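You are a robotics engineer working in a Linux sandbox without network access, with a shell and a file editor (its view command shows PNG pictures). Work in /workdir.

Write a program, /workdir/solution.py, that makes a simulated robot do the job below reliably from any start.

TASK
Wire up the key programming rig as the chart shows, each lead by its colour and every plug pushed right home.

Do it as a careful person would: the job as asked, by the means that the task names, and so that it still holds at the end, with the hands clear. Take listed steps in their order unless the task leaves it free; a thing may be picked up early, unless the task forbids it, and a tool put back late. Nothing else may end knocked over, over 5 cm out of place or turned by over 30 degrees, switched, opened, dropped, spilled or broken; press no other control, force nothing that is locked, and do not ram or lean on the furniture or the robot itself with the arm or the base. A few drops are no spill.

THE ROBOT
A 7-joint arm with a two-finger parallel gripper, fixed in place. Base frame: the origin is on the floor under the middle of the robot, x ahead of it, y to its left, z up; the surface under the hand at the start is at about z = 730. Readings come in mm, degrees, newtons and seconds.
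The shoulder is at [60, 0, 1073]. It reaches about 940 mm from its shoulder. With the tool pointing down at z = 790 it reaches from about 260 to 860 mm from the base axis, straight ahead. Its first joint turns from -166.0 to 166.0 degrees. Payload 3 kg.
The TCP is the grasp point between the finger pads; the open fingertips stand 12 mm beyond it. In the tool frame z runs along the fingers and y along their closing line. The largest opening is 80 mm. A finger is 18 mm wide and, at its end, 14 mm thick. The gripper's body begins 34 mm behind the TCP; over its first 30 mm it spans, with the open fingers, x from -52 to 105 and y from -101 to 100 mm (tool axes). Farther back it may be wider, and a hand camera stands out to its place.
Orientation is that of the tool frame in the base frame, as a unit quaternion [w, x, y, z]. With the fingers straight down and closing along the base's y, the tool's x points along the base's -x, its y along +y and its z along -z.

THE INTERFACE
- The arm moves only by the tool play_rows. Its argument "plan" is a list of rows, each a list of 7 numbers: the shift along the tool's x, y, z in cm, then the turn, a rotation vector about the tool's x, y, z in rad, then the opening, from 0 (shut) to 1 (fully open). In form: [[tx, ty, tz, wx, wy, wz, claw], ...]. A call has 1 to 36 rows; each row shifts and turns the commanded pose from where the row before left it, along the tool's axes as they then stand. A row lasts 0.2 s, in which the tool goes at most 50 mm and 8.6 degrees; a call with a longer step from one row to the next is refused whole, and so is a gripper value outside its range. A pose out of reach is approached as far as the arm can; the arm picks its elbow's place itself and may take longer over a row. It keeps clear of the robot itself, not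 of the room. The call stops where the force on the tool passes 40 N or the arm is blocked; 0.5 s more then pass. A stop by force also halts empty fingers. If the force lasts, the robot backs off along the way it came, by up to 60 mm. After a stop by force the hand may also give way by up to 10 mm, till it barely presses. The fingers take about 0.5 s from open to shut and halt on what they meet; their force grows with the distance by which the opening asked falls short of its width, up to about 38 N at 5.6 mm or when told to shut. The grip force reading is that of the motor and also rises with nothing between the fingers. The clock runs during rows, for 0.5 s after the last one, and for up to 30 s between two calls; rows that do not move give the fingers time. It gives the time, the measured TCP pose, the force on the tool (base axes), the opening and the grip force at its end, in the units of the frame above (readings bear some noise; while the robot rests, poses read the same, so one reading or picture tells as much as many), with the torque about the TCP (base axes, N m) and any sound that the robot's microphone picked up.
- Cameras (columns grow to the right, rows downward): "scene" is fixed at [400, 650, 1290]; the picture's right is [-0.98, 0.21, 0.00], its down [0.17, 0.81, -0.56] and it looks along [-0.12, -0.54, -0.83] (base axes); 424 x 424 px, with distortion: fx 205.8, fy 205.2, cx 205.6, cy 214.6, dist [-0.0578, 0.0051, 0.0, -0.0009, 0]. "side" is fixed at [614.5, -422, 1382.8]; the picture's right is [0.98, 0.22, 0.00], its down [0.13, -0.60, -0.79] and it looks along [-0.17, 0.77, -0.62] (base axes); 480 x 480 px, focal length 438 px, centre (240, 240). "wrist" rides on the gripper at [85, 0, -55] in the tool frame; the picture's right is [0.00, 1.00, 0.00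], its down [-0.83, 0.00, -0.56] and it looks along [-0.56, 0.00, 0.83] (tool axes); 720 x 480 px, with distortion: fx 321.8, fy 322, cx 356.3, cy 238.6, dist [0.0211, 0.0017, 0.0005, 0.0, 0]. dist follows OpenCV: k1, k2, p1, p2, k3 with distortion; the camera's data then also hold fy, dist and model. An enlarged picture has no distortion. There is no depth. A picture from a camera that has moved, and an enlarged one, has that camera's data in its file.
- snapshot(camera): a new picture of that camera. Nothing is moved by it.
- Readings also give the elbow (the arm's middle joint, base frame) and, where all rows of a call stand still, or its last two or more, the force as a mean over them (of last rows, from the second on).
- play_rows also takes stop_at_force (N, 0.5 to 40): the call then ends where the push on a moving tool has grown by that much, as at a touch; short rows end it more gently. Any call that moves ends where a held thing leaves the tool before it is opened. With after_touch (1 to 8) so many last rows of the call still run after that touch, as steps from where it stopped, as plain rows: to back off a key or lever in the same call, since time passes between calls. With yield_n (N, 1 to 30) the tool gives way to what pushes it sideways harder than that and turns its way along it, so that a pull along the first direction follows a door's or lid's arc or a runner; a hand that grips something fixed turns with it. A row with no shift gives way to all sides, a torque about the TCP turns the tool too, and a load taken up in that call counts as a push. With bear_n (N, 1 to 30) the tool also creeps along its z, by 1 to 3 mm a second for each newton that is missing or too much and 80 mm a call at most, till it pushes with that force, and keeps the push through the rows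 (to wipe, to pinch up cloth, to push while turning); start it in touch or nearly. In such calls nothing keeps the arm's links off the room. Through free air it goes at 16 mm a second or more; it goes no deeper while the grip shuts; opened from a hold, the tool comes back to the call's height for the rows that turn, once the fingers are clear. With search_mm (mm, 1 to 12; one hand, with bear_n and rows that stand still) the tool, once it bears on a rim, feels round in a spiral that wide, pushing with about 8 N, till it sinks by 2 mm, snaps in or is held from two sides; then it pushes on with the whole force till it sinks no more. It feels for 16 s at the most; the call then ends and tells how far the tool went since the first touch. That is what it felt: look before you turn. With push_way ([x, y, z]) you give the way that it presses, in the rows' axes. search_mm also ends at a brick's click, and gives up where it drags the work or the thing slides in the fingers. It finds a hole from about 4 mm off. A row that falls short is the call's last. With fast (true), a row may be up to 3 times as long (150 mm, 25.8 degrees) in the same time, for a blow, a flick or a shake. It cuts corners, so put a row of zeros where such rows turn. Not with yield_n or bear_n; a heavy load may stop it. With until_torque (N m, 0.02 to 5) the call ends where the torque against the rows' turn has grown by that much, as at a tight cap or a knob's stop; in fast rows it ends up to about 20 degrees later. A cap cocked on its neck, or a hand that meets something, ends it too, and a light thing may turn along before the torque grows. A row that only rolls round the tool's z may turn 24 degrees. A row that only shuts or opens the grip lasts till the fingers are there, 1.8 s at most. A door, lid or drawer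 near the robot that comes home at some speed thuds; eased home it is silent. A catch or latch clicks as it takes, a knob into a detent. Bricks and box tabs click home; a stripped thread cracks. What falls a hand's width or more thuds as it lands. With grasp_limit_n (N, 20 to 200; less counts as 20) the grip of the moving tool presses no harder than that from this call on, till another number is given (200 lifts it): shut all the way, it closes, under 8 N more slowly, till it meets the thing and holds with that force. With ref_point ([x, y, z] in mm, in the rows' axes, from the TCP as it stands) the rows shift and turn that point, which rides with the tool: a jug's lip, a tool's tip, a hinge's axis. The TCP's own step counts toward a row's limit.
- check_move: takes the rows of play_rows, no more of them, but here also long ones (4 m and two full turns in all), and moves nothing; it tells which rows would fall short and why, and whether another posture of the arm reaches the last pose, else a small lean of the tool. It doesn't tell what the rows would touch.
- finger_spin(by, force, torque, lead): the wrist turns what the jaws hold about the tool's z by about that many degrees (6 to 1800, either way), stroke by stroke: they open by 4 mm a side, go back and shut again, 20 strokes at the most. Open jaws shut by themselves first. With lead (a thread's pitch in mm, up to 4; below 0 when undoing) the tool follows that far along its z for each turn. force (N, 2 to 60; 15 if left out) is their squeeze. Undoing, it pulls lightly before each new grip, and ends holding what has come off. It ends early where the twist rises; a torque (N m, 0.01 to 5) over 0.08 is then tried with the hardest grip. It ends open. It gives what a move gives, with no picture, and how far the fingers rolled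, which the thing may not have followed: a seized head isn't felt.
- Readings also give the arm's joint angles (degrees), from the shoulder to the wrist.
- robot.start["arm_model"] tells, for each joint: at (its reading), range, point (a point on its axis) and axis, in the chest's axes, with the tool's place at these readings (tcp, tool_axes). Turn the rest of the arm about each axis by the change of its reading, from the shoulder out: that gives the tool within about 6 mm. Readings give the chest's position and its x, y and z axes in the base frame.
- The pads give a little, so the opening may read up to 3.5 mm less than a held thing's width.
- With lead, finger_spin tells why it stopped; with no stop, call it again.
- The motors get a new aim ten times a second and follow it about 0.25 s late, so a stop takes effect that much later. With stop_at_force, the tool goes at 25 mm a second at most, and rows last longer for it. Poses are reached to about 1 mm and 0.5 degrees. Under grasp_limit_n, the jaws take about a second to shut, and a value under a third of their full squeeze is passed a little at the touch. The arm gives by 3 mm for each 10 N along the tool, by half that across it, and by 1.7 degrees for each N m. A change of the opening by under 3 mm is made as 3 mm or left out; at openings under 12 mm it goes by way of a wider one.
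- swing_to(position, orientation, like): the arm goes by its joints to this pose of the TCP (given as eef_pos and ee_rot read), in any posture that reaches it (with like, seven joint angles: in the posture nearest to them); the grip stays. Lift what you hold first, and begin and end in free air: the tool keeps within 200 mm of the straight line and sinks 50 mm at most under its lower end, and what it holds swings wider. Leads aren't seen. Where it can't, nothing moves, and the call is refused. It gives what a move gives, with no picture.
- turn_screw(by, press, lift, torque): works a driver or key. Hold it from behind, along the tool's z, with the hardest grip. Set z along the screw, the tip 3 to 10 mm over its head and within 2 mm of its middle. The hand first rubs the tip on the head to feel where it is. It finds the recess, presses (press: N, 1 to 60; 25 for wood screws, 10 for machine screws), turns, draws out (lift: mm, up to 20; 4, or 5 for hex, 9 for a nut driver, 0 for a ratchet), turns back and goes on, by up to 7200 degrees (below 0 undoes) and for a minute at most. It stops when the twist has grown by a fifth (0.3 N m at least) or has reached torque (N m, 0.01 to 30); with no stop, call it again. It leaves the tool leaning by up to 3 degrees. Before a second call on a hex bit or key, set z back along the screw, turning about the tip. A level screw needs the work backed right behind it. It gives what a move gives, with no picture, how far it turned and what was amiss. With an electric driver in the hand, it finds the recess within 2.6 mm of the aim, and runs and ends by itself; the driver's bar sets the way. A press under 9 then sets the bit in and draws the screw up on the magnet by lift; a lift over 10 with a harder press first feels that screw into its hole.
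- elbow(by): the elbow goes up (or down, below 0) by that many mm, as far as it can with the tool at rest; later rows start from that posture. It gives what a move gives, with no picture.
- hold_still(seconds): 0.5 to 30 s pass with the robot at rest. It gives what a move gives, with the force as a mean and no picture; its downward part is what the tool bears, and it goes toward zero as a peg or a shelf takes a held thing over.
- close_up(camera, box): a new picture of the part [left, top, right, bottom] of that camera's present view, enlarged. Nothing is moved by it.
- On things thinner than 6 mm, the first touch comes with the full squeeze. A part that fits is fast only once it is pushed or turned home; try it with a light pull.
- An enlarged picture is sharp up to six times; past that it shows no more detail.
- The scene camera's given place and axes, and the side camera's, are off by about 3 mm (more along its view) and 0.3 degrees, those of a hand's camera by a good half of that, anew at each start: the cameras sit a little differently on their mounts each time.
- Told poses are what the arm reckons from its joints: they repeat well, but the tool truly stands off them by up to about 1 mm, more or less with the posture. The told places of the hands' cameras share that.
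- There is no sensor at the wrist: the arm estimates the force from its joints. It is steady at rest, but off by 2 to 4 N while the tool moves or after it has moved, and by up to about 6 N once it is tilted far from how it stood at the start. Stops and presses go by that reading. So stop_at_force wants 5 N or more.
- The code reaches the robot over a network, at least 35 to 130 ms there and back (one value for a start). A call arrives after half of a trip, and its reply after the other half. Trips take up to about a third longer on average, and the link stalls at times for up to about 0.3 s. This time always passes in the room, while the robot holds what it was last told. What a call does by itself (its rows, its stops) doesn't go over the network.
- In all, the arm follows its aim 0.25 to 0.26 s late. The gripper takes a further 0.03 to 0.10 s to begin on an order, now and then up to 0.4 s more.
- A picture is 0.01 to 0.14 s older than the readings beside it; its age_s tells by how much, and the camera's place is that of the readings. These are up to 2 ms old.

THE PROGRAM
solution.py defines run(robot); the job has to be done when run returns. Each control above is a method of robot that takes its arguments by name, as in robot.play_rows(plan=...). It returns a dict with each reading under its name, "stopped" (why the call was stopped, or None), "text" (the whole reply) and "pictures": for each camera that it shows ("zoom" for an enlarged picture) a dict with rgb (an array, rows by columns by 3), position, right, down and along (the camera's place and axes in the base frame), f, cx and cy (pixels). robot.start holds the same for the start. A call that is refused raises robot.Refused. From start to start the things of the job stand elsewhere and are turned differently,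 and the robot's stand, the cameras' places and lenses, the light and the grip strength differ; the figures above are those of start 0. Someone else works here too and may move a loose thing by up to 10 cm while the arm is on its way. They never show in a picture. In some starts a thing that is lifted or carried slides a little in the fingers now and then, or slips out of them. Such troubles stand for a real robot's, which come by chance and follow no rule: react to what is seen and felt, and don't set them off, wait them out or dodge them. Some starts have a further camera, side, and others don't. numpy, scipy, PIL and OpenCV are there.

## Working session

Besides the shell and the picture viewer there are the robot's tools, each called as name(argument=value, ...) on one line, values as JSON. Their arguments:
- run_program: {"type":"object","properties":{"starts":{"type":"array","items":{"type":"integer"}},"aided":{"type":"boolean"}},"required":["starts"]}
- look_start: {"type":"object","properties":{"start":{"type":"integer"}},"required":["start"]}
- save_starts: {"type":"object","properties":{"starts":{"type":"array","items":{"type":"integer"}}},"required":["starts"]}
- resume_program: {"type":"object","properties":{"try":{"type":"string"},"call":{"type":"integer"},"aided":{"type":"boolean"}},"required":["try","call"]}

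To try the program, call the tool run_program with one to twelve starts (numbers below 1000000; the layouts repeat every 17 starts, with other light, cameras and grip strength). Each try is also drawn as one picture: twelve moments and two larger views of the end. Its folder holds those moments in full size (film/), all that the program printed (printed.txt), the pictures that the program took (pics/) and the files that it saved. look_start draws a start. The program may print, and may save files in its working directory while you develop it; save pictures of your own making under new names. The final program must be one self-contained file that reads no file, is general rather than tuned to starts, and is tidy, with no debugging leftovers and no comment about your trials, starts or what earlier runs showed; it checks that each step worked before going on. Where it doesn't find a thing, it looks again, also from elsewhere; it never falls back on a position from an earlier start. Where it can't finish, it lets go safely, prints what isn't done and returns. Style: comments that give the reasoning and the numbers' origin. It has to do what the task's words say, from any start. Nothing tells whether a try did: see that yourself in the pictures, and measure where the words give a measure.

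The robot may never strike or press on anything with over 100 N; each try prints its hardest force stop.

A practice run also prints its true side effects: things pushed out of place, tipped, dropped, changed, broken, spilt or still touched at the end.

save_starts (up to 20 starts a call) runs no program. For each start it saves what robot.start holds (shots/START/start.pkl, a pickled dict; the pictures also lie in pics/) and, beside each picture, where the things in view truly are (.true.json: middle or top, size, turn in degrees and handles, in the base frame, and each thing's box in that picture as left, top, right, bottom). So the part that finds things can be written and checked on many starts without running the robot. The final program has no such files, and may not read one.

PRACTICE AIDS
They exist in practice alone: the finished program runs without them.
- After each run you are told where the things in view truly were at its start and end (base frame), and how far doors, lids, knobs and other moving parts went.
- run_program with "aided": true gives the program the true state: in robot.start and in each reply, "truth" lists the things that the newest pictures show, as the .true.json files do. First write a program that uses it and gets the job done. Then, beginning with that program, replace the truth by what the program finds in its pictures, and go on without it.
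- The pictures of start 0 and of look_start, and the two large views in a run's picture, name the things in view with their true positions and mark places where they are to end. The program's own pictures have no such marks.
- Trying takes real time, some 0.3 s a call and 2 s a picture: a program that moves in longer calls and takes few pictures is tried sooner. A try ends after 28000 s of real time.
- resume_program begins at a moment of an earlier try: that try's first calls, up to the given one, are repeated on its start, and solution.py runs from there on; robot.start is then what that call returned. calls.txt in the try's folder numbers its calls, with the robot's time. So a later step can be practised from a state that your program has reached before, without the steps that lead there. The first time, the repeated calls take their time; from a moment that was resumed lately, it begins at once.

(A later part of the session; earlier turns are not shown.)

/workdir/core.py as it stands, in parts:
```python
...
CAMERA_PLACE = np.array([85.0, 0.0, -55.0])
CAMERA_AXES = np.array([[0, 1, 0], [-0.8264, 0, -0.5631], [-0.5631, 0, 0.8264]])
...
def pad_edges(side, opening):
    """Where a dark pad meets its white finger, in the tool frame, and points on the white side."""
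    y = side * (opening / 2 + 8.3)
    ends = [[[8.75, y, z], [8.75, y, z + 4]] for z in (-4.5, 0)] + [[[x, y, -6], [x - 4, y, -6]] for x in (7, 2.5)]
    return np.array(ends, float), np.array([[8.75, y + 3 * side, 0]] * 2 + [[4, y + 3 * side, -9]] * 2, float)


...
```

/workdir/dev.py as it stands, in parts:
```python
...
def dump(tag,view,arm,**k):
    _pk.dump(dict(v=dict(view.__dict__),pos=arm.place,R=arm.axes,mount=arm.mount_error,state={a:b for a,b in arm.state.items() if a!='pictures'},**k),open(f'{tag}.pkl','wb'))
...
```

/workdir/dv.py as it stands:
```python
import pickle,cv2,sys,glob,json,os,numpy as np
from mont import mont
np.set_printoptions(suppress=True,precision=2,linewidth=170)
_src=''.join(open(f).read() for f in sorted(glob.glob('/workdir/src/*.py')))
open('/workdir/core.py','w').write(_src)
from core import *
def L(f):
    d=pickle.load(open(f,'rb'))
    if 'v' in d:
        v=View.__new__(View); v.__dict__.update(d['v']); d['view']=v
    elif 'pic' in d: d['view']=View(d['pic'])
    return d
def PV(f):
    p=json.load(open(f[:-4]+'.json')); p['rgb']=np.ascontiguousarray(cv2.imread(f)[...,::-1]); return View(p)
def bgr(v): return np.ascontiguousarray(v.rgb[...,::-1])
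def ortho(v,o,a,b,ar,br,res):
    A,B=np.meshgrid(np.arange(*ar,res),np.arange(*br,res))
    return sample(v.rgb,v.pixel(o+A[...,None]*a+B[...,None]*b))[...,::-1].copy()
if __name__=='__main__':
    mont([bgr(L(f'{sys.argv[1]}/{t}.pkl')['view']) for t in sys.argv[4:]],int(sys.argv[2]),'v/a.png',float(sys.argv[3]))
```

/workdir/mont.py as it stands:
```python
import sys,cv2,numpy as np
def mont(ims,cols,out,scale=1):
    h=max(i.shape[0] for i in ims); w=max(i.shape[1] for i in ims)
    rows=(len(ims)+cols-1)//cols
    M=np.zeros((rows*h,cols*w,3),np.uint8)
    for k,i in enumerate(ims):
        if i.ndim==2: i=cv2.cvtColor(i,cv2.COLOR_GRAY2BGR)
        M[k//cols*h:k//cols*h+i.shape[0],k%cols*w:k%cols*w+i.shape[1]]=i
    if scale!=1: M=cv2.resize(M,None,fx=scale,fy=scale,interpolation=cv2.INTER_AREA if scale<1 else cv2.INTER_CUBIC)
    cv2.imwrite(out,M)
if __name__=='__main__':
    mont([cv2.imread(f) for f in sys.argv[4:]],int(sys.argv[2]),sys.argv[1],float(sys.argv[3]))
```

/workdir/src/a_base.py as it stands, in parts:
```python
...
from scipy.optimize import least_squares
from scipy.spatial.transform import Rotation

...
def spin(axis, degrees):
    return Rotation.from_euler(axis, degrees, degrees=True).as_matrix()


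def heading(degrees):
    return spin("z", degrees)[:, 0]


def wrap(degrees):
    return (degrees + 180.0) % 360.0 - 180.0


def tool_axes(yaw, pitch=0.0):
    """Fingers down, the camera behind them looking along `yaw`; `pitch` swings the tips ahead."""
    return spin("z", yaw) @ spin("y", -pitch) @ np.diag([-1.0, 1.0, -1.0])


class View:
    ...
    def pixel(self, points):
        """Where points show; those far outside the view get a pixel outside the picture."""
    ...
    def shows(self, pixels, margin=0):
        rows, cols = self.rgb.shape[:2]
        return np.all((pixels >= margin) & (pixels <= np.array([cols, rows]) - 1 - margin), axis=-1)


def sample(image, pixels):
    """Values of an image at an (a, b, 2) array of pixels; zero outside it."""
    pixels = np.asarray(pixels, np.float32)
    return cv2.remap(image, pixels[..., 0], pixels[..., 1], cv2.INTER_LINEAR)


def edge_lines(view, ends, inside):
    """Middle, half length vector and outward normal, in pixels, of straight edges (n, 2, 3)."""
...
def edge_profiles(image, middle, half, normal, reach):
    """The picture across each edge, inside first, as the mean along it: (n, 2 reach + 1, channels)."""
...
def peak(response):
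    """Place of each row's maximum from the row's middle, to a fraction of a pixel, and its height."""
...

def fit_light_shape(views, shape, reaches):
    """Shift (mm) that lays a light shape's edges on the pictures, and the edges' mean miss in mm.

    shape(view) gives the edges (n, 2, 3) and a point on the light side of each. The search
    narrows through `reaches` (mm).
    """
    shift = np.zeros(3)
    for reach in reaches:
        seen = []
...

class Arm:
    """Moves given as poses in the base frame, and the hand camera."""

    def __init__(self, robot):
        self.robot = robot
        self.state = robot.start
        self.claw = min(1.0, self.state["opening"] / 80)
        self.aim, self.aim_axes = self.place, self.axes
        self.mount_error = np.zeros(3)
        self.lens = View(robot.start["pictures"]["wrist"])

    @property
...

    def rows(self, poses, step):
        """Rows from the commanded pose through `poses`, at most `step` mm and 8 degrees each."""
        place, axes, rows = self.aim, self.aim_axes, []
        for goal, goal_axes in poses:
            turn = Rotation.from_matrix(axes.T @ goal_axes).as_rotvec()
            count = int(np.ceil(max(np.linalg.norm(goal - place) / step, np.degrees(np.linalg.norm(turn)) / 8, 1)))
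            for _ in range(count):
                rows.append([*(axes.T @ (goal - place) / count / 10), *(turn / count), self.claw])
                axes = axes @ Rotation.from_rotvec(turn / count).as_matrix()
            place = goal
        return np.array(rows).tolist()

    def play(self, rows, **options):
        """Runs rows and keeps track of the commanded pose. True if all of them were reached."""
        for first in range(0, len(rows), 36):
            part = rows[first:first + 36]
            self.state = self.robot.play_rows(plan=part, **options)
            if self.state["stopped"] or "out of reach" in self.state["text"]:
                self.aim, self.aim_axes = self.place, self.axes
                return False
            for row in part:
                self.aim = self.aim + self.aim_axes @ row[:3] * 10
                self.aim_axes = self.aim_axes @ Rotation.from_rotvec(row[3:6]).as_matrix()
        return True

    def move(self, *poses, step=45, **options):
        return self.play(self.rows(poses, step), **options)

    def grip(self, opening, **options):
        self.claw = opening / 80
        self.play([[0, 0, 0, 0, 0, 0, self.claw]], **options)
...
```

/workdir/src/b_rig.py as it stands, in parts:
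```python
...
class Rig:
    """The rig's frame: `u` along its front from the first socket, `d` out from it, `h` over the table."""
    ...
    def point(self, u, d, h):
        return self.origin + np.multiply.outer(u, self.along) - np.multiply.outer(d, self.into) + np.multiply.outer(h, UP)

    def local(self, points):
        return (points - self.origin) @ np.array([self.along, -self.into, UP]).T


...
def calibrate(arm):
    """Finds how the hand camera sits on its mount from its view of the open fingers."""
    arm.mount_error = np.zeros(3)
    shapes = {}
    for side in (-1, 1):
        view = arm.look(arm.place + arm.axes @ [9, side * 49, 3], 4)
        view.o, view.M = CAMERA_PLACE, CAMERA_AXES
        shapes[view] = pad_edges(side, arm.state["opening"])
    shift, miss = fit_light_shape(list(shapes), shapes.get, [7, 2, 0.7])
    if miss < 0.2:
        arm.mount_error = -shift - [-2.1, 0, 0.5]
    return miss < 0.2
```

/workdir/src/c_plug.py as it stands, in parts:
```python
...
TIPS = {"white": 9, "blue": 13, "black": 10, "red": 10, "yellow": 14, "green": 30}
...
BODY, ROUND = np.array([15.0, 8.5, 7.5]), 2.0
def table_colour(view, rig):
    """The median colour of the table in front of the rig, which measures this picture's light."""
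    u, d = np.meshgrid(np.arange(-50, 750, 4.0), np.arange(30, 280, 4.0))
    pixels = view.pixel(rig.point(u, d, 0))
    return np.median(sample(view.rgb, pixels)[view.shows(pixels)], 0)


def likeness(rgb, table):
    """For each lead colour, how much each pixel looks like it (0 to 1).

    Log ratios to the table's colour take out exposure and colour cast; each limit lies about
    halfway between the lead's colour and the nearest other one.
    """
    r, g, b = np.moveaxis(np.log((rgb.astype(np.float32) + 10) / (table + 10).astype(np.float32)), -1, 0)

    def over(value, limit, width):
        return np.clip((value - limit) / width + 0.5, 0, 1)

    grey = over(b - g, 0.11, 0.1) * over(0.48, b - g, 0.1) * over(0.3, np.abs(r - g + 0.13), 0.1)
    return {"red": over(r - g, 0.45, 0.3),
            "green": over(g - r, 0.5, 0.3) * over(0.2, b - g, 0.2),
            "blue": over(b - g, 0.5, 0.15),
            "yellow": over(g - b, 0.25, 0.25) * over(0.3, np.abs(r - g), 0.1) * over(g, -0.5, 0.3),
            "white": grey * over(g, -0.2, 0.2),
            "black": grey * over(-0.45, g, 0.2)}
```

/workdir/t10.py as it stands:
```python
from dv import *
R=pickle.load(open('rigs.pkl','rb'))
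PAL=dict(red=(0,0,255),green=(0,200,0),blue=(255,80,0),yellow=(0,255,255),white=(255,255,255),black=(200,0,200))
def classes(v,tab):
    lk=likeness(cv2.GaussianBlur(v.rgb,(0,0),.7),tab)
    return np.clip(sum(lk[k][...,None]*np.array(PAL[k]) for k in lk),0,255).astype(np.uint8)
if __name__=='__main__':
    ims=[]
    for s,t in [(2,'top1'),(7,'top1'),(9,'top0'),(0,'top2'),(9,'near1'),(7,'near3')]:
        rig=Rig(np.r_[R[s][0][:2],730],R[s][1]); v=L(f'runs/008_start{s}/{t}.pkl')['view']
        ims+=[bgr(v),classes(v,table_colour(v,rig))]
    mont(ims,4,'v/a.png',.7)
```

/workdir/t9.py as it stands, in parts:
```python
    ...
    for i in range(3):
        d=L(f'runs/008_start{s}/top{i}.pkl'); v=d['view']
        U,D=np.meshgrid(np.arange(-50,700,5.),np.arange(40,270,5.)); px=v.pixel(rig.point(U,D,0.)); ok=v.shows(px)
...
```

View /workdir/v/a.png

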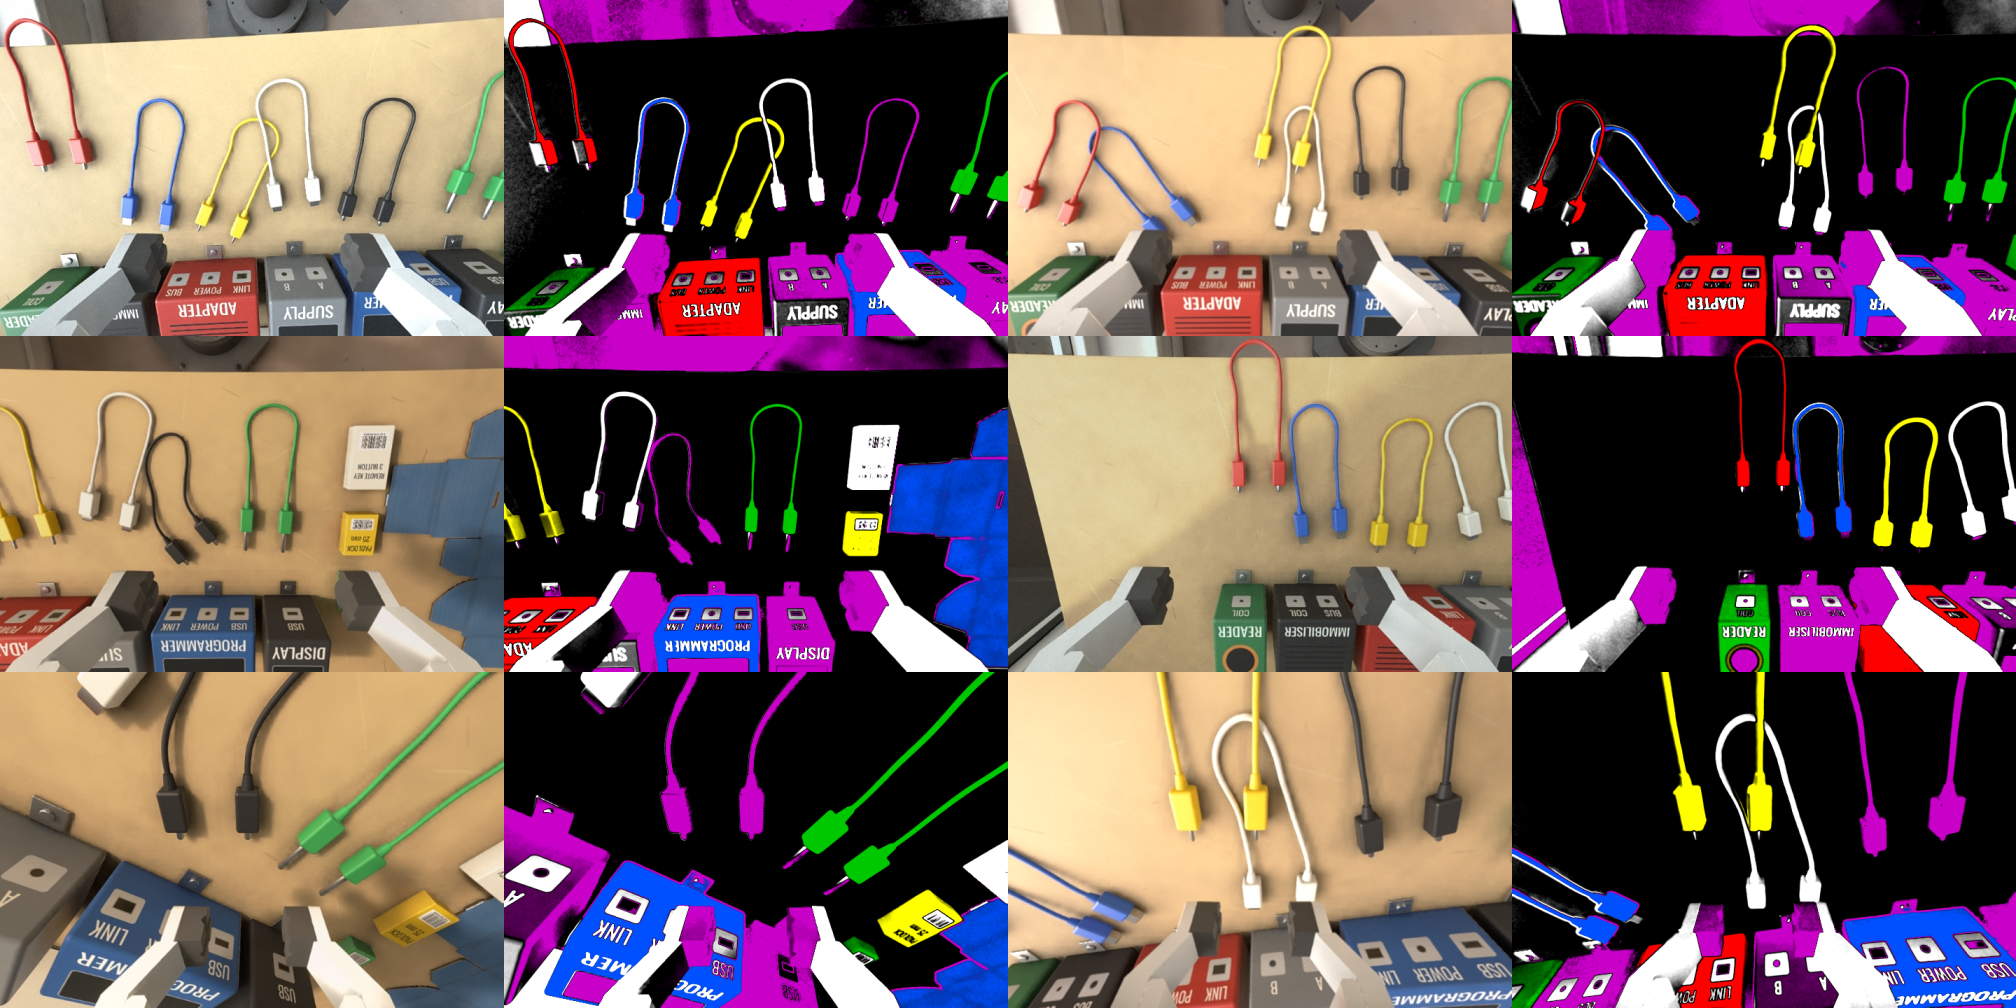

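```bash
cd /workdir && python3 - <<'E'
s=open('src/a_base.py').read()
a=s.index('def fit_light_shape'); b=s.index('class Arm')
s=s[:a]+'''def light_to_dark(profiles):
    return -ndimage.gaussian_filter1d(profiles.min(2), 1.2, axis=1, order=1, mode="nearest")


def fit_outline(views, outline, place, axes, reaches, spread, contrast=light_to_dark):
    """Moves a thing until its edges lie on those in the pictures: its place, axes and the edges' misses.

    outline(eye) gives the edges (n, 2, 3) that show from `eye` and a point inside each, in the
    thing's own frame. `spread` is how far it may be from the given pose (three times mm, three
    times degrees). The search narrows through `reaches` (mm). A miss is 1 mm at most.
    """
    def posed(x, points):
        return place + (x[:3] + Rotation.from_rotvec(x[3:], degrees=True).apply(points.reshape(-1, 3))
                        ).reshape(points.shape) @ axes.T

    x = np.zeros(6)
    for reach in reaches:
        seen = []
        for view in views:
            eye = Rotation.from_rotvec(x[3:], degrees=True).inv().apply((view.o - place) @ axes - x[:3])
            ends, inside = outline(eye) if callable(outline) else outline[view]
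            middle, half, normal = edge_lines(view, posed(x, ends), posed(x, inside))
            scale = view.K[0, 0] / ((posed(x, ends).mean((0, 1)) - view.o) @ view.M[2])
            profiles = edge_profiles(view.rgb.astype(np.float32), middle, half, normal, int(reach * scale) + 3)
            offset, height = peak(contrast(profiles))
            # An edge of under 1.5 grey levels a pixel is grain.
            seen.append((view, ends, inside, middle + offset[:, None] * normal, scale,
                         (height > 1.5) & view.shows(middle, 4)))
        clear = np.concatenate([entry[-1] for entry in seen])

        def misses(x):
            result = []
            for view, ends, inside, found, scale, _ in seen:
                middle, _, normal = edge_lines(view, posed(x, ends), posed(x, inside))
                result.append(np.sum((found - middle) * normal, 1) / scale)
            return np.concatenate(result)

        def cost(x):
            miss = misses(x)[clear] / (reach / 6)
            return np.r_[np.sign(miss) * np.sqrt(np.log1p(miss ** 2)), x / spread]

        x = least_squares(cost, x, x_scale=np.minimum(spread, 1)).x
    turned = axes @ Rotation.from_rotvec(x[3:], degrees=True).as_matrix()
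    return place + axes @ x[:3], turned, np.where(clear, np.minimum(np.abs(misses(x)), 1), 1)


'''+s[b:]
a=s.index('    def rows(self'); b=s.index('    def move(self')
s=s[:a]+'''    def rows(self, poses, step):
        """Rows from the commanded pose through `poses`, at most `step` mm and 8 degrees each.

        The robot rounds what it is sent, so each row is rounded here and the next makes up for it.
        """
        place, axes, rows = self.aim, self.aim_axes, []
        for goal, goal_axes in poses:
            angle = np.degrees(Rotation.from_matrix(axes.T @ goal_axes).magnitude())
            for left in range(int(np.ceil(max(np.linalg.norm(goal - place) / step, angle / 8, 1))), 0, -1):
                shift = np.round((goal - place) @ axes / left / 10, 2)
                turn = np.round(Rotation.from_matrix(axes.T @ goal_axes).as_rotvec() / left, 3)
                rows.append(np.r_[shift, turn, self.claw].tolist())
                place, axes = after_row(place, axes, rows[-1])
        return rows

    def play(self, rows, **options):
        """Runs rows and keeps track of the commanded pose. True if all of them were reached."""
        self.heard = ""
        for first in range(0, len(rows), 36):
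            part = rows[first:first + 36]
            self.state = self.robot.play_rows(plan=part, **options)
            self.heard += " ".join(line for line in self.state["text"].splitlines() if line.startswith("heard"))
            if self.state["stopped"] or "out of reach" in self.state["text"]:
                self.aim, self.aim_axes = self.place, self.axes
                return False
            for row in part:
                self.aim, self.aim_axes = after_row(self.aim, self.aim_axes, row)
        return True

'''+s[b:]
s=s.replace('class Arm:','''def after_row(place, axes, row):
    return place + axes @ row[:3] * 10, axes @ Rotation.from_rotvec(row[3:6]).as_matrix()


class Arm:''')
s=s.replace("        self.mount_error = np.zeros(3)\n","        self.mount_error = np.zeros(3)\n        self.heard = \"\"\n")
open('src/a_base.py','w').write(s)

s=open('src/b_rig.py').read()
a=s.index("    shift, miss = fit_light_shape")
s=s[:a]+'''    shift, _, misses = fit_outline(list(shapes), shapes, np.zeros(3), np.eye(3), [7, 2, 0.7], [20] * 3 + [0.01] * 3)
    if misses.mean() < 0.2:
        arm.mount_error = -shift - [-2.1, 0, 0.5]
    return misses.mean() < 0.2
'''
open('src/b_rig.py','w').write(s)

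s=open('src/c_plug.py').read()
s=s.replace('over(0.3, np.abs(r - g + 0.13), 0.1)','over(0.18, np.abs(r - g + 0.15), 0.1)').replace('"red": over(r - g, 0.45, 0.3)','"red": over(r - g, 0.1, 0.1) * over(r + b - 2 * g, 0.3, 0.2)')
s+='''

class Plug:
    """A plug on the table: its body's middle, the way its tip points, and how well it matched."""

    def __init__(self, colour, middle, yaw, score):
        self.colour, self.middle, self.yaw, self.score = colour, middle, yaw, score


def plug_scores(view, like, middles, yaws):
    """How well a plug lying at each pose explains a likeness picture: 1 at best."""
    body = [[x, y, 0] for x in (-13, -9, -3, 3, 9, 13) for y in (-6.5, 0, 6.5)]
    neck = [[x, y, 0] for x, y in ((-18, -2), (-18, 2), (-22, 0), (-26, 0), (-30, 0), (-35, 0))]
    # Just outside the body: x, y and the outward direction.
    rim = np.array([[x, 10.5 * s, 0, s] for x in (-12, -6, 0, 6, 12) for s in (-1, 1)]
                   + [[17.5, y, 1, 0] for y in (-7, -3, 3, 7)] + [[-18, 7.5 * s, -1, 0] for s in (-1, 1)])
    axes = spin("z", np.reshape(yaws, (-1, 1)))
    eye = np.einsum("ni,nij->nj", view.o - middles, axes)
    # The outline runs along the foot of the sides that face the camera and along the top of the others.
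    level = np.where(eye[:, :2] @ rim[:, 2:].T > 0, -BODY[2], BODY[2]) * 0.8
    around = np.concatenate([np.broadcast_to(rim[:, :2], level.shape + (2,)), level[..., None]], -1)

    def mean(points):
        return sample(like, view.pixel(middles[:, None] + points @ axes.transpose(0, 2, 1))).mean(1)

    return 0.75 * mean(np.array(body, float)) + 0.25 * mean(np.array(neck, float)) - mean(around)


def settle_plug(view, like, colour, middle, yaws):
    """The best matching plug near `middle`, by a search that narrows in three rounds."""
    for step, turn in ((3, 0), (1.2, 3), (0.4, 1)):
        x, y, yaw = (grid.ravel() for grid in np.meshgrid(*[np.arange(-2, 3) * step] * 2, yaws if turn == 0 else
                                                          yaws + np.arange(-3, 4) * turn))
        middles = middle + np.c_[x, y, 0 * x]
        scores = plug_scores(view, like, middles, yaw)
        middle, yaws = middles[scores.argmax()], yaw[scores.argmax()]
    return Plug(colour, middle, yaws, scores.max())


def find_plugs(view, rig, colours):
    """The plugs of these colours that a view shows on the table."""
    likes = likeness(cv2.GaussianBlur(view.rgb, (0, 0), 0.7), table_colour(view, rig))
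    points = rig.point(*np.meshgrid(np.arange(-200, 850, 1.0), np.arange(5, 330, 1.0)), BODY[2])
    pixels, plugs = view.pixel(points), []
    for colour in colours:
        # A plug is a blob that is full over 13 mm, where a cord fills a third; a box is full over 35 mm.
        ground = sample(likes[colour], pixels)
        full, wide = cv2.blur(ground, (13, 13)), cv2.blur(ground, (35, 35))
        blobs, count = ndimage.label((full > 0.62) & (wide < 0.85))
        for blob in ndimage.find_objects(blobs):
            spots = np.argwhere(blobs[blob] > 0) + [blob[0].start, blob[1].start]
            while len(spots):
                spot = spots[cv2.blur(full, (9, 9))[tuple(spots.T)].argmax()]
                spots = spots[np.linalg.norm(spots - spot, axis=1) > 14]
                plugs.append(settle_plug(view, likes[colour], colour, points[tuple(spot)], np.arange(0, 360, 15.0)))
    return plugs
'''
open('src/c_plug.py','w').write(s)
E
cat > t11.py <<'E'
from dv import *
import time
from t10 import PAL
R=pickle.load(open('rigs.pkl','rb'))
def drawplug(im,v,p,txt=True):
    A=spin('z',p.yaw); q=v.pixel(p.middle+np.array([[15,8.5,7.5],[15,-8.5,7.5],[-15,-8.5,7.5],[-15,8.5,7.5]])@A.T)
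    cv2.polylines(im,[q.round().astype(np.int32)],True,PAL[p.colour] if p.score<.5 else (0,0,0),1)
    a=v.pixel(p.middle+np.array([[0,0,7.5],[25,0,7.5]])@A.T).round().astype(int); cv2.line(im,tuple(a[0]),tuple(a[1]),(255,0,255),1)
    if txt: cv2.putText(im,f'{p.score:.2f}',tuple(a[0]+[8,0]),0,.4,(0,0,0),1)
if __name__=='__main__':
  ims=[];T=[];F=[]
  for s in range(12):
    rig=Rig(np.r_[R[s][0][:2],730],R[s][1])
    for i in range(3):
        d=L(f'runs/008_start{s}/top{i}.pkl'); v=d['view']; v.o=v.o+0; t=time.time(); P=find_plugs(v,rig,TIPS); t=time.time()-t
        im=bgr(v)
        for p in P:
            if p.score>.3: drawplug(im,v,p)
            if p.colour=='red': continue
            tr=[(np.array(q['centre'])-(TIPS[p.colour]-12)/2*heading(q['yaw']+90),q['yaw']+90) for q in d['truth'] if q['name']==p.colour+' plug']
            e=[(np.linalg.norm((c-p.middle)[:2]),wrap(p.yaw-y)) for c,y in tr]
            if e and min(e)[0]<7: T.append((p.score,*min(e)))
            else: F.append((round(float(p.score),2),p.colour,s,i,rig.local(p.middle)[:2].round().tolist()))
        if i==1: ims.append(im)
    print(s,len(P),round(t,1),end='; ')
  T=np.array(T); print(len(T)); print(np.percentile(np.abs(T),[0,2,10,50,90,98,100],axis=0)); print(sorted(F)[::-1][:25])
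  mont(ims[:6],3,'v/a.png',.9)
E
python3 t11.py
```

```text
0 80 0.8; 1 101 0.9; 2 138 1.0; 3 92 0.9; 4 107 1.1; 5 112 1.0; 6 85 0.8; 7 127 1.1; 8 91 0.9; 9 121 1.0; 10 52 0.6; 11 103 1.1; 585
[[  0.61   0.08   0.  ]
 [  0.68   0.39   0.  ]
 [  0.77   0.92   0.  ]
 [  0.94   2.51   1.  ]
 [  1.     5.44   7.  ]
 [  1.     6.58 177.32]
 [  1.     6.97 179.  ]]
[(1.0, 'white', 9, 0, [222.0, 123.0]), (0.98, 'white', 9, 0, [223.0, 121.0]), (0.97, 'white', 6, 0, [257.0, 123.0]), (0.96, 'white', 9, 0, [274.0, 137.0]), (0.96, 'white', 9, 0, [274.0, 137.0]), (0.94, 'white', 0, 2, [699.0, 306.0]), (0.94, 'white', 0, 2, [699.0, 306.0]), (0.94, 'white', 0, 2, [675.0, 307.0]), (0.94, 'white', 0, 2, [675.0, 307.0]), (0.94, 'green', 7, 1, [-17.0, 107.0]), (0.94, 'green', 7, 1, [-18.0, 109.0]), (0.94, 'black', 0, 0, [125.0, 307.0]), (0.94, 'black', 0, 0, [125.0, 306.0]), (0.93, 'white', 7, 2, [212.0, 62.0]), (0.93, 'white', 6, 2, [688.0, 305.0]), (0.93, 'white', 6, 2, [667.0, 308.0]), (0.91, 'white', 11, 0, [-125.0, 23.0]), (0.91, 'white', 10, 0, [-120.0, 57.0]), (0.91, 'white', 1, 0, [240.0, 27.0]), (0.91, 'black', 0, 2, [469.0, 306.0]), (0.91, 'black', 0, 2, [469.0, 306.0]), (0.91, 'black', 0, 2, [448.0, 307.0]), (0.9, 'white', 8, 1, [542.0, 307.0]), (0.9, 'white', 8, 1, [492.0, 19.0]), (0.9, 'white', 6, 2, [670.0, 306.0])]
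```

View /workdir/v/a.png

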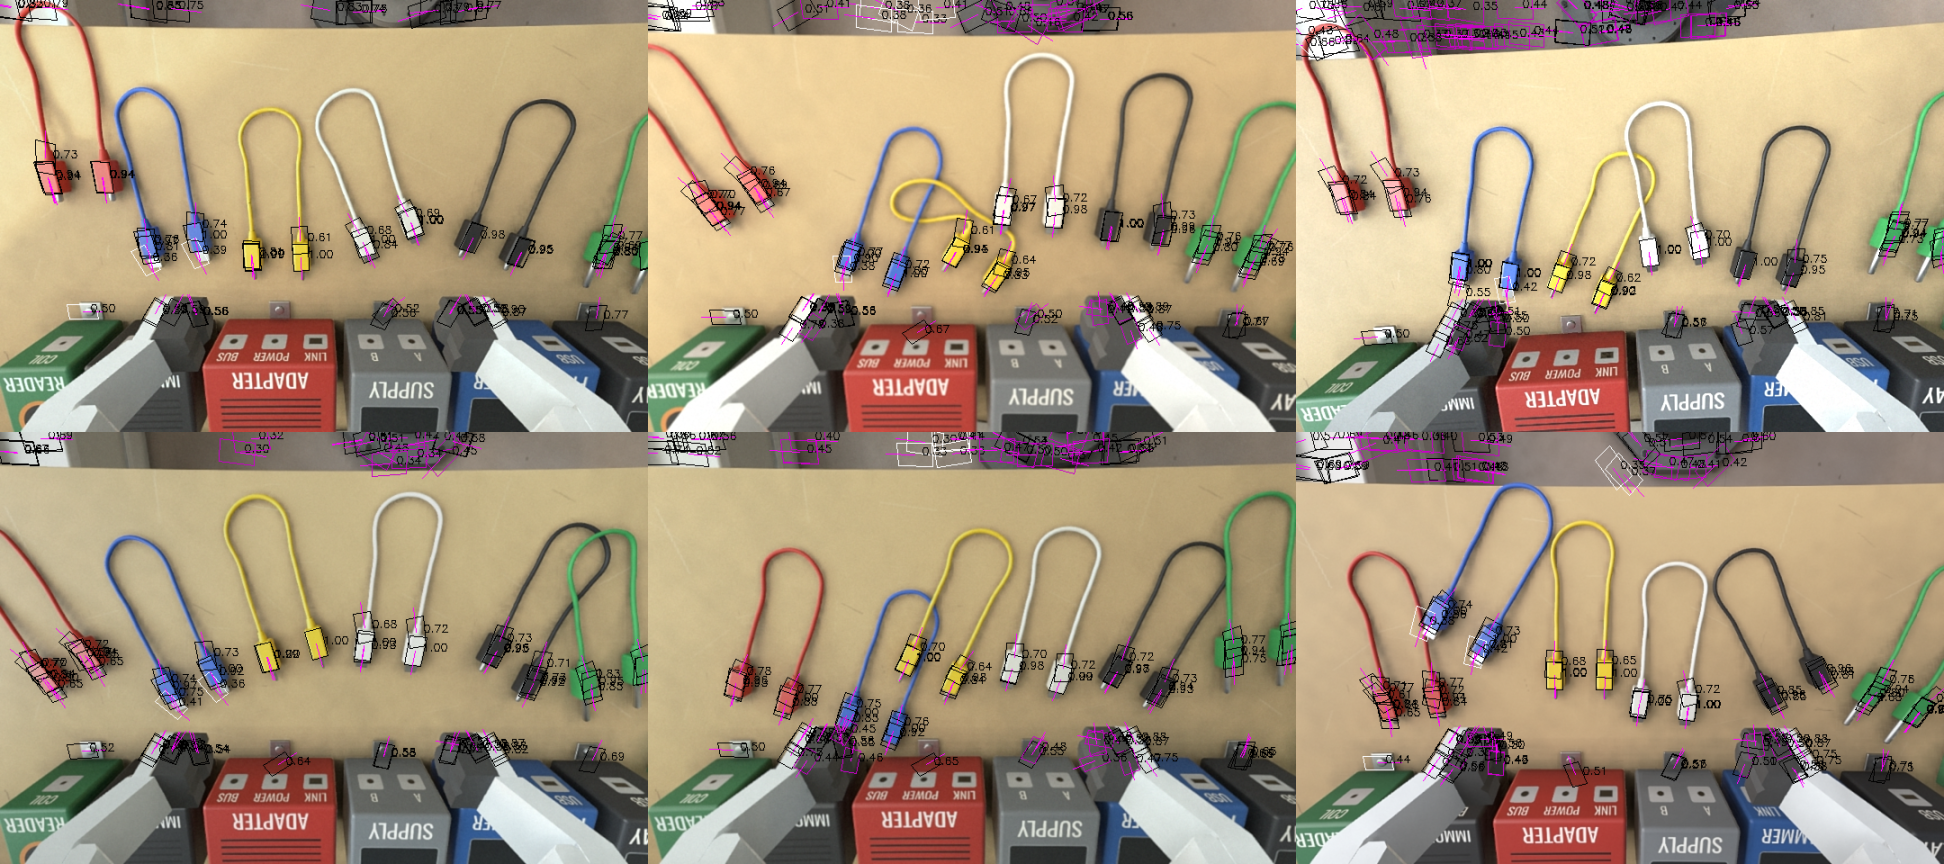

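```bash
cd /workdir && cat >> src/c_plug.py <<'E'


def plug_outline(eye):
    """The silhouette of a plug's rounded body from `eye`, as short edges, leaving out where the cord leaves."""
    corners = (BODY - ROUND) * np.array([[x, y, z] for x in (-1, 1) for y in (-1, 1) for z in (-1, 1)])
    rays = corners - eye
    flat = (rays / -(rays @ eye)[:, None]) @ np.linalg.svd(eye[None])[2][1:].T
    hull = corners[ConvexHull(flat).vertices]
    sides = np.roll(hull, -1, 0) - hull
    normals = np.cross(sides, hull - eye)
    normals *= np.sign(np.sum(normals * hull, 1, keepdims=True)) / np.linalg.norm(normals, axis=1, keepdims=True)
    marks = []
    for corner, side, normal, before in zip(hull, sides, normals, np.roll(normals, 1, 0)):
        count = int(np.linalg.norm(np.cross(side, eye)) / np.linalg.norm(eye) / 1.5) + 1
        marks += [(corner + side * (k + 0.5) / count, normal) for k in range(count)]
        if normal @ before < 0.7:
            marks += [(corner, normal * share + before * (1 - share)) for share in (0.33, 0.67)]
    core, normal = np.array(marks).transpose(1, 0, 2)
    normal /= np.linalg.norm(normal, axis=1, keepdims=True)
    points = core + ROUND * normal
    along = np.cross(normal, points - eye)
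    along *= 0.35 / np.linalg.norm(along, axis=1, keepdims=True)
    free = (points[:, 0] > 0) | (np.abs(points[:, 1]) > 4.6)
    return np.stack([points - along, points + along], 1)[free], core[free]


def any_step(profiles):
    return np.linalg.norm(ndimage.gaussian_filter1d(profiles, 1.2, axis=1, order=1, mode="nearest"), axis=2)


def fit_held(view, place, axes):
    """The pose of a plug between the pads, near the given one, and the share of its outline that shows.

    The pads leave it free only to slide and tip in their plane, so that plane is searched first.
    """
    slopes = [ndimage.gaussian_filter(view.rgb.astype(np.float32), (2, 2, 0), order=order)
              for order in ((0, 1, 0), (1, 0, 0))]
    shifts = np.array([[x, y, z] for x in np.arange(-9, 9.1, 0.5) for y in (-0.3, 0, 0.3) for z in np.arange(-7, 7.1, 0.5)]) @ axes.T
    best = []
    for tip in np.arange(-24, 25, 2):
        turned = axes @ spin("y", tip)
        ends, inside = (place + points @ turned.T for points in plug_outline((view.o - place) @ turned))
        normal = edge_lines(view, ends, inside)[2]
        pixels = view.pixel(ends.mean(1) + shifts[:, None])
        step = np.linalg.norm(sum(sample(slopes[k], pixels) * normal[:, k, None] for k in (0, 1)), axis=2)
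        # Edges across the plug are few, but they alone tell where it is along the fingers.
        weight = 1 + 2 * np.abs(normal[:, 1])
        score = (step / (step + 4)) @ weight / weight.sum()
        best.append((score.max(), place + shifts[score.argmax()], turned))
    _, place, axes = max(best, key=lambda entry: entry[0])
    place, axes, misses = fit_outline([view], plug_outline, place, axes, [0.7, 0.4, 0.3], [3, 3, 3, 1, 6, 1], any_step)
    return place, axes, np.mean(misses < 0.12)
E
sed -i 's/^from scipy.spatial.transform import Rotation/from scipy.spatial import ConvexHull\nfrom scipy.spatial.transform import Rotation/' src/a_base.py
cat > t12.py <<'E'
from dv import *
import time
def drawout(im,v,p,A,col=(0,0,255)):
    e,_=plug_outline((v.o-p)@A)
    for a in v.pixel(p+e@A.T): cv2.line(im,tuple((a[0]*16).astype(int)),tuple((a[1]*16).astype(int)),col,1,cv2.LINE_AA,4)
if __name__=='__main__':
  ims=[]
  for f in ['009_start0/h0','009_start0/h1','009_start0/h2']+[f'010_start0/{c}_{t}' for c in ('yellow','blue','white') for t in ('h','h2','h3')]:
    d=L(f'runs/{f}.pkl'); v=d['view']; R=d['R']; A=R@tool_axes(0,10).T
    t=time.time(); p,B,q=fit_held(v,d['pos']+R@[0,0,11],A)
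    print(f,(p-d['pos'])@R,Rotation.from_matrix(A.T@B).as_rotvec(degrees=True),round(q,2),round(time.time()-t,1),'h',round(p[2]-730.65,2))
    im=bgr(v); drawout(im,v,p,B); ims.append(im[:,180:540])
  mont(ims,6,'v/a.png',.9)
E
python3 t12.py
```

```text
009_start0/h0 [2.22 0.12 9.74] [-0.06 -1.64  0.64] 0.67 1.2 h 7.98
009_start0/h1 [1.96 0.18 9.59] [-0.11 -1.69  0.57] 0.69 1.2 h 47.67
009_start0/h2 [ 1.67 -0.24  8.93] [-0.09 -0.8   0.64] 0.67 1.2 h 43.56
010_start0/yellow_h [2.2  0.06 8.53] [-0.29 -0.9   0.67] 0.65 1.1 h 68.67
010_start0/yellow_h2 [1.89 0.17 9.24] [-0.37 -1.46 -0.27] 0.69 1.2 h 43.42
010_start0/yellow_h3 [2.3  0.14 8.57] [-0.09 -1.31 -0.36] 0.73 1.5 h 39.21
010_start0/blue_h [ 0.46  0.25 15.82] [-0.   -1.51  0.85] 0.68 1.6 h 62.19
010_start0/blue_h2 [ 0.77  0.4  15.82] [ 0.09 -1.53  0.97] 0.7 2.2 h 46.84
010_start0/blue_h3 [ 0.85  0.45 15.55] [-0.41 -1.25  0.91] 0.59 1.6 h 42.49
010_start0/white_h [-2.62  0.33 10.31] [-0.38 -1.39  0.32] 0.73 1.4 h 68.64
010_start0/white_h2 [-2.22  0.23  9.95] [ 0.12 -1.17  0.46] 0.69 1.3 h 45.02
010_start0/white_h3 [-2.12  0.11  9.84] [ 0.06 -1.76  0.62] 0.75 1.2 h 40.71
```

View /workdir/v/a.png

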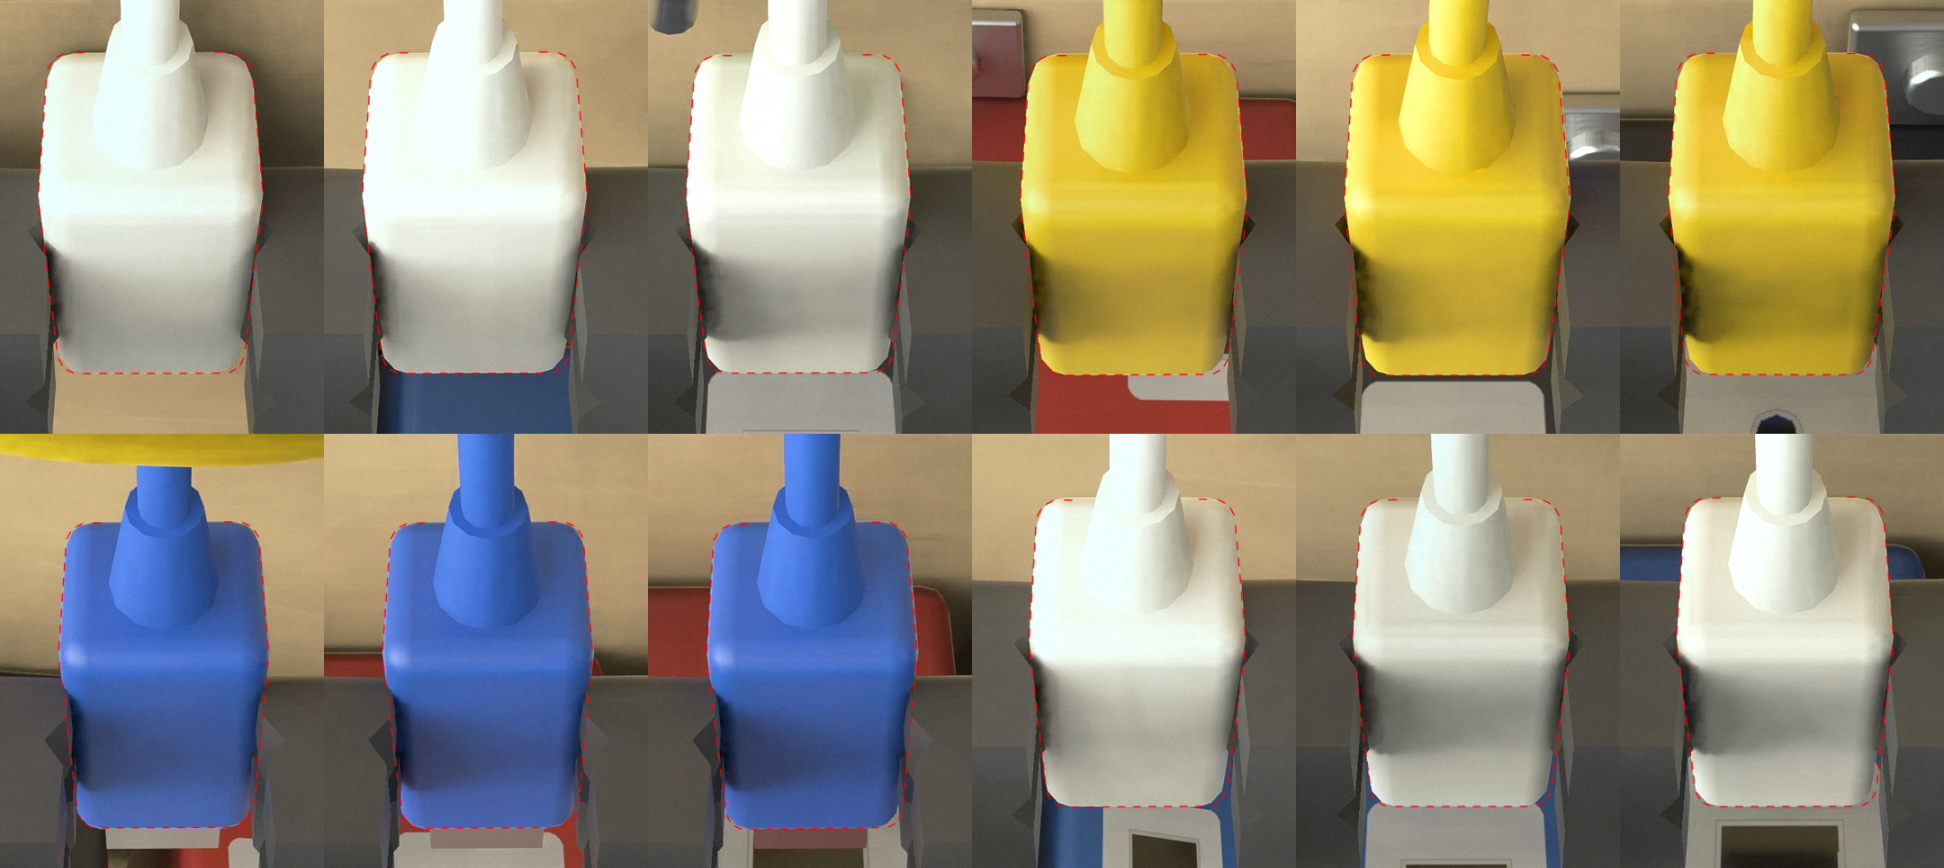

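```bash
cd /workdir && cat > t13.py <<'E'
from dv import *
import core
from scipy.optimize import minimize
from t12 import drawout
R=pickle.load(open('rigs.pkl','rb'))
items=[]
def mount(s):
    sh={}
    for sg in (-1,1):
        d=L(f'runs/008_start{s}/f80_{sg}.pkl'); v=d['view']; v.o=CAMERA_PLACE; v.M=CAMERA_AXES; sh[v]=pad_edges(sg,d['state']['opening'])
    return -fit_outline(list(sh),sh,np.zeros(3),np.eye(3),[7,2,.7],[20]*3+[.01]*3)[0]-[-2.1,0,.5]
for s in range(12):
    m=mount(s); rig=Rig(np.r_[R[s][0][:2],730],R[s][1])
    for i in range(5):
        d=L(f'runs/008_start{s}/nearz{i}.pkl'); v=d['view']; v.o=v.o+d['R']@m; t=d['truth']; col=t['name'].split()[0]; y=t['yaw']+90
        c=np.array(t['centre'])-(TIPS[col]-12)/2*heading(y)
        if c[2]>737.6: continue
        c[2]=737.5
        lk=likeness(cv2.GaussianBlur(v.rgb,(0,0),.7),table_colour(v,rig))[col]
        q=settle_plug(v,lk,col,c,np.array([y]))
        p,A,ms=fit_outline([v],plug_outline,q.middle,spin('z',q.yaw),[1.5,.7,.4],[3,3,3,2,2,3],any_step)
        items.append((v,p,A,col,c,y,d['R'],q,ms))
pickle.dump(items,open('near.pkl','wb'))
for col in TIPS:
    it=[x for x in items if x[3]==col]
    if it: print(col,len(it),'coarse',np.mean([(x[7].middle-x[4])@spin('z',x[5]) for x in it],0),'fine',np.median([(x[1]-x[4])@spin('z',x[5]) for x in it],0),np.std([(x[1]-x[4])@spin('z',x[5]) for x in it],0),np.mean([np.mean(x[8]<.12) for x in it]).round(2))
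sel=[x for x in items if x[3] in('green','blue','black')][::3]
held=[]
for f in ['009_start0/h1','010_start0/yellow_h2','010_start0/blue_h2','010_start0/blue_h3','010_start0/white_h']:
    d=L(f'runs/{f}.pkl'); p,B,q=fit_held(d['view'],d['pos']+d['R']@[0,0,11],d['R']@tool_axes(0,10).T); held.append((d['view'],p,B))
def cost(z):
    core.BODY=np.array([z[0],8.5,z[1]]); core.ROUND=z[2]
    a=[np.mean(np.minimum(fit_outline([x[0]],plug_outline,x[1],x[2],[.5],[3,3,3,1,.05,3],any_step)[2],.25)) for x in sel]
    b=[np.mean(np.minimum(fit_outline([x[0]],plug_outline,x[1],spin('z',np.degrees(np.arctan2(x[2][1,0],x[2][0,0]))),[.6,.4],[3,3,3,1,.3,3],any_step)[2],.25)) for x in held]
    return np.mean(a)+np.mean(b)
r=minimize(cost,[15,7.5,2.3],method='Nelder-Mead',options=dict(maxfev=50,initial_simplex=[[15,7.5,2.2],[15.4,7.5,2.2],[15,7.1,2.2],[15,7.5,2.7]]))
print(r.x,r.fun,cost([15,7.5,2]),cost([15,7.5,2.5]))
E
time python3 t13.py
```

```text
white 12 coarse [-0.61 -0.85  0.  ] fine [-1.24 -0.2   1.77] [0.93 0.82 0.43] 0.77
blue 11 coarse [-1.64  0.16  0.  ] fine [-1.08  0.14  1.84] [0.97 0.74 0.32] 0.76
black 12 coarse [0.79 0.78 0.  ] fine [ 0.97  0.14 -1.54] [1.15 0.89 1.12] 0.78
yellow 11 coarse [-0.13  0.66  0.  ] fine [-1.21  0.39  1.63] [0.89 0.83 0.26] 0.74
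green 12 coarse [0.24 0.27 0.  ] fine [-0.83 -0.12  1.88] [0.99 0.9  0.6 ] 0.71
[15.81  7.53  2.67] 0.11336687430330555 0.17355821368877927 0.16838024493680745
real	1m3.171s
user	1m0.012s
sys	0m0.719s
```

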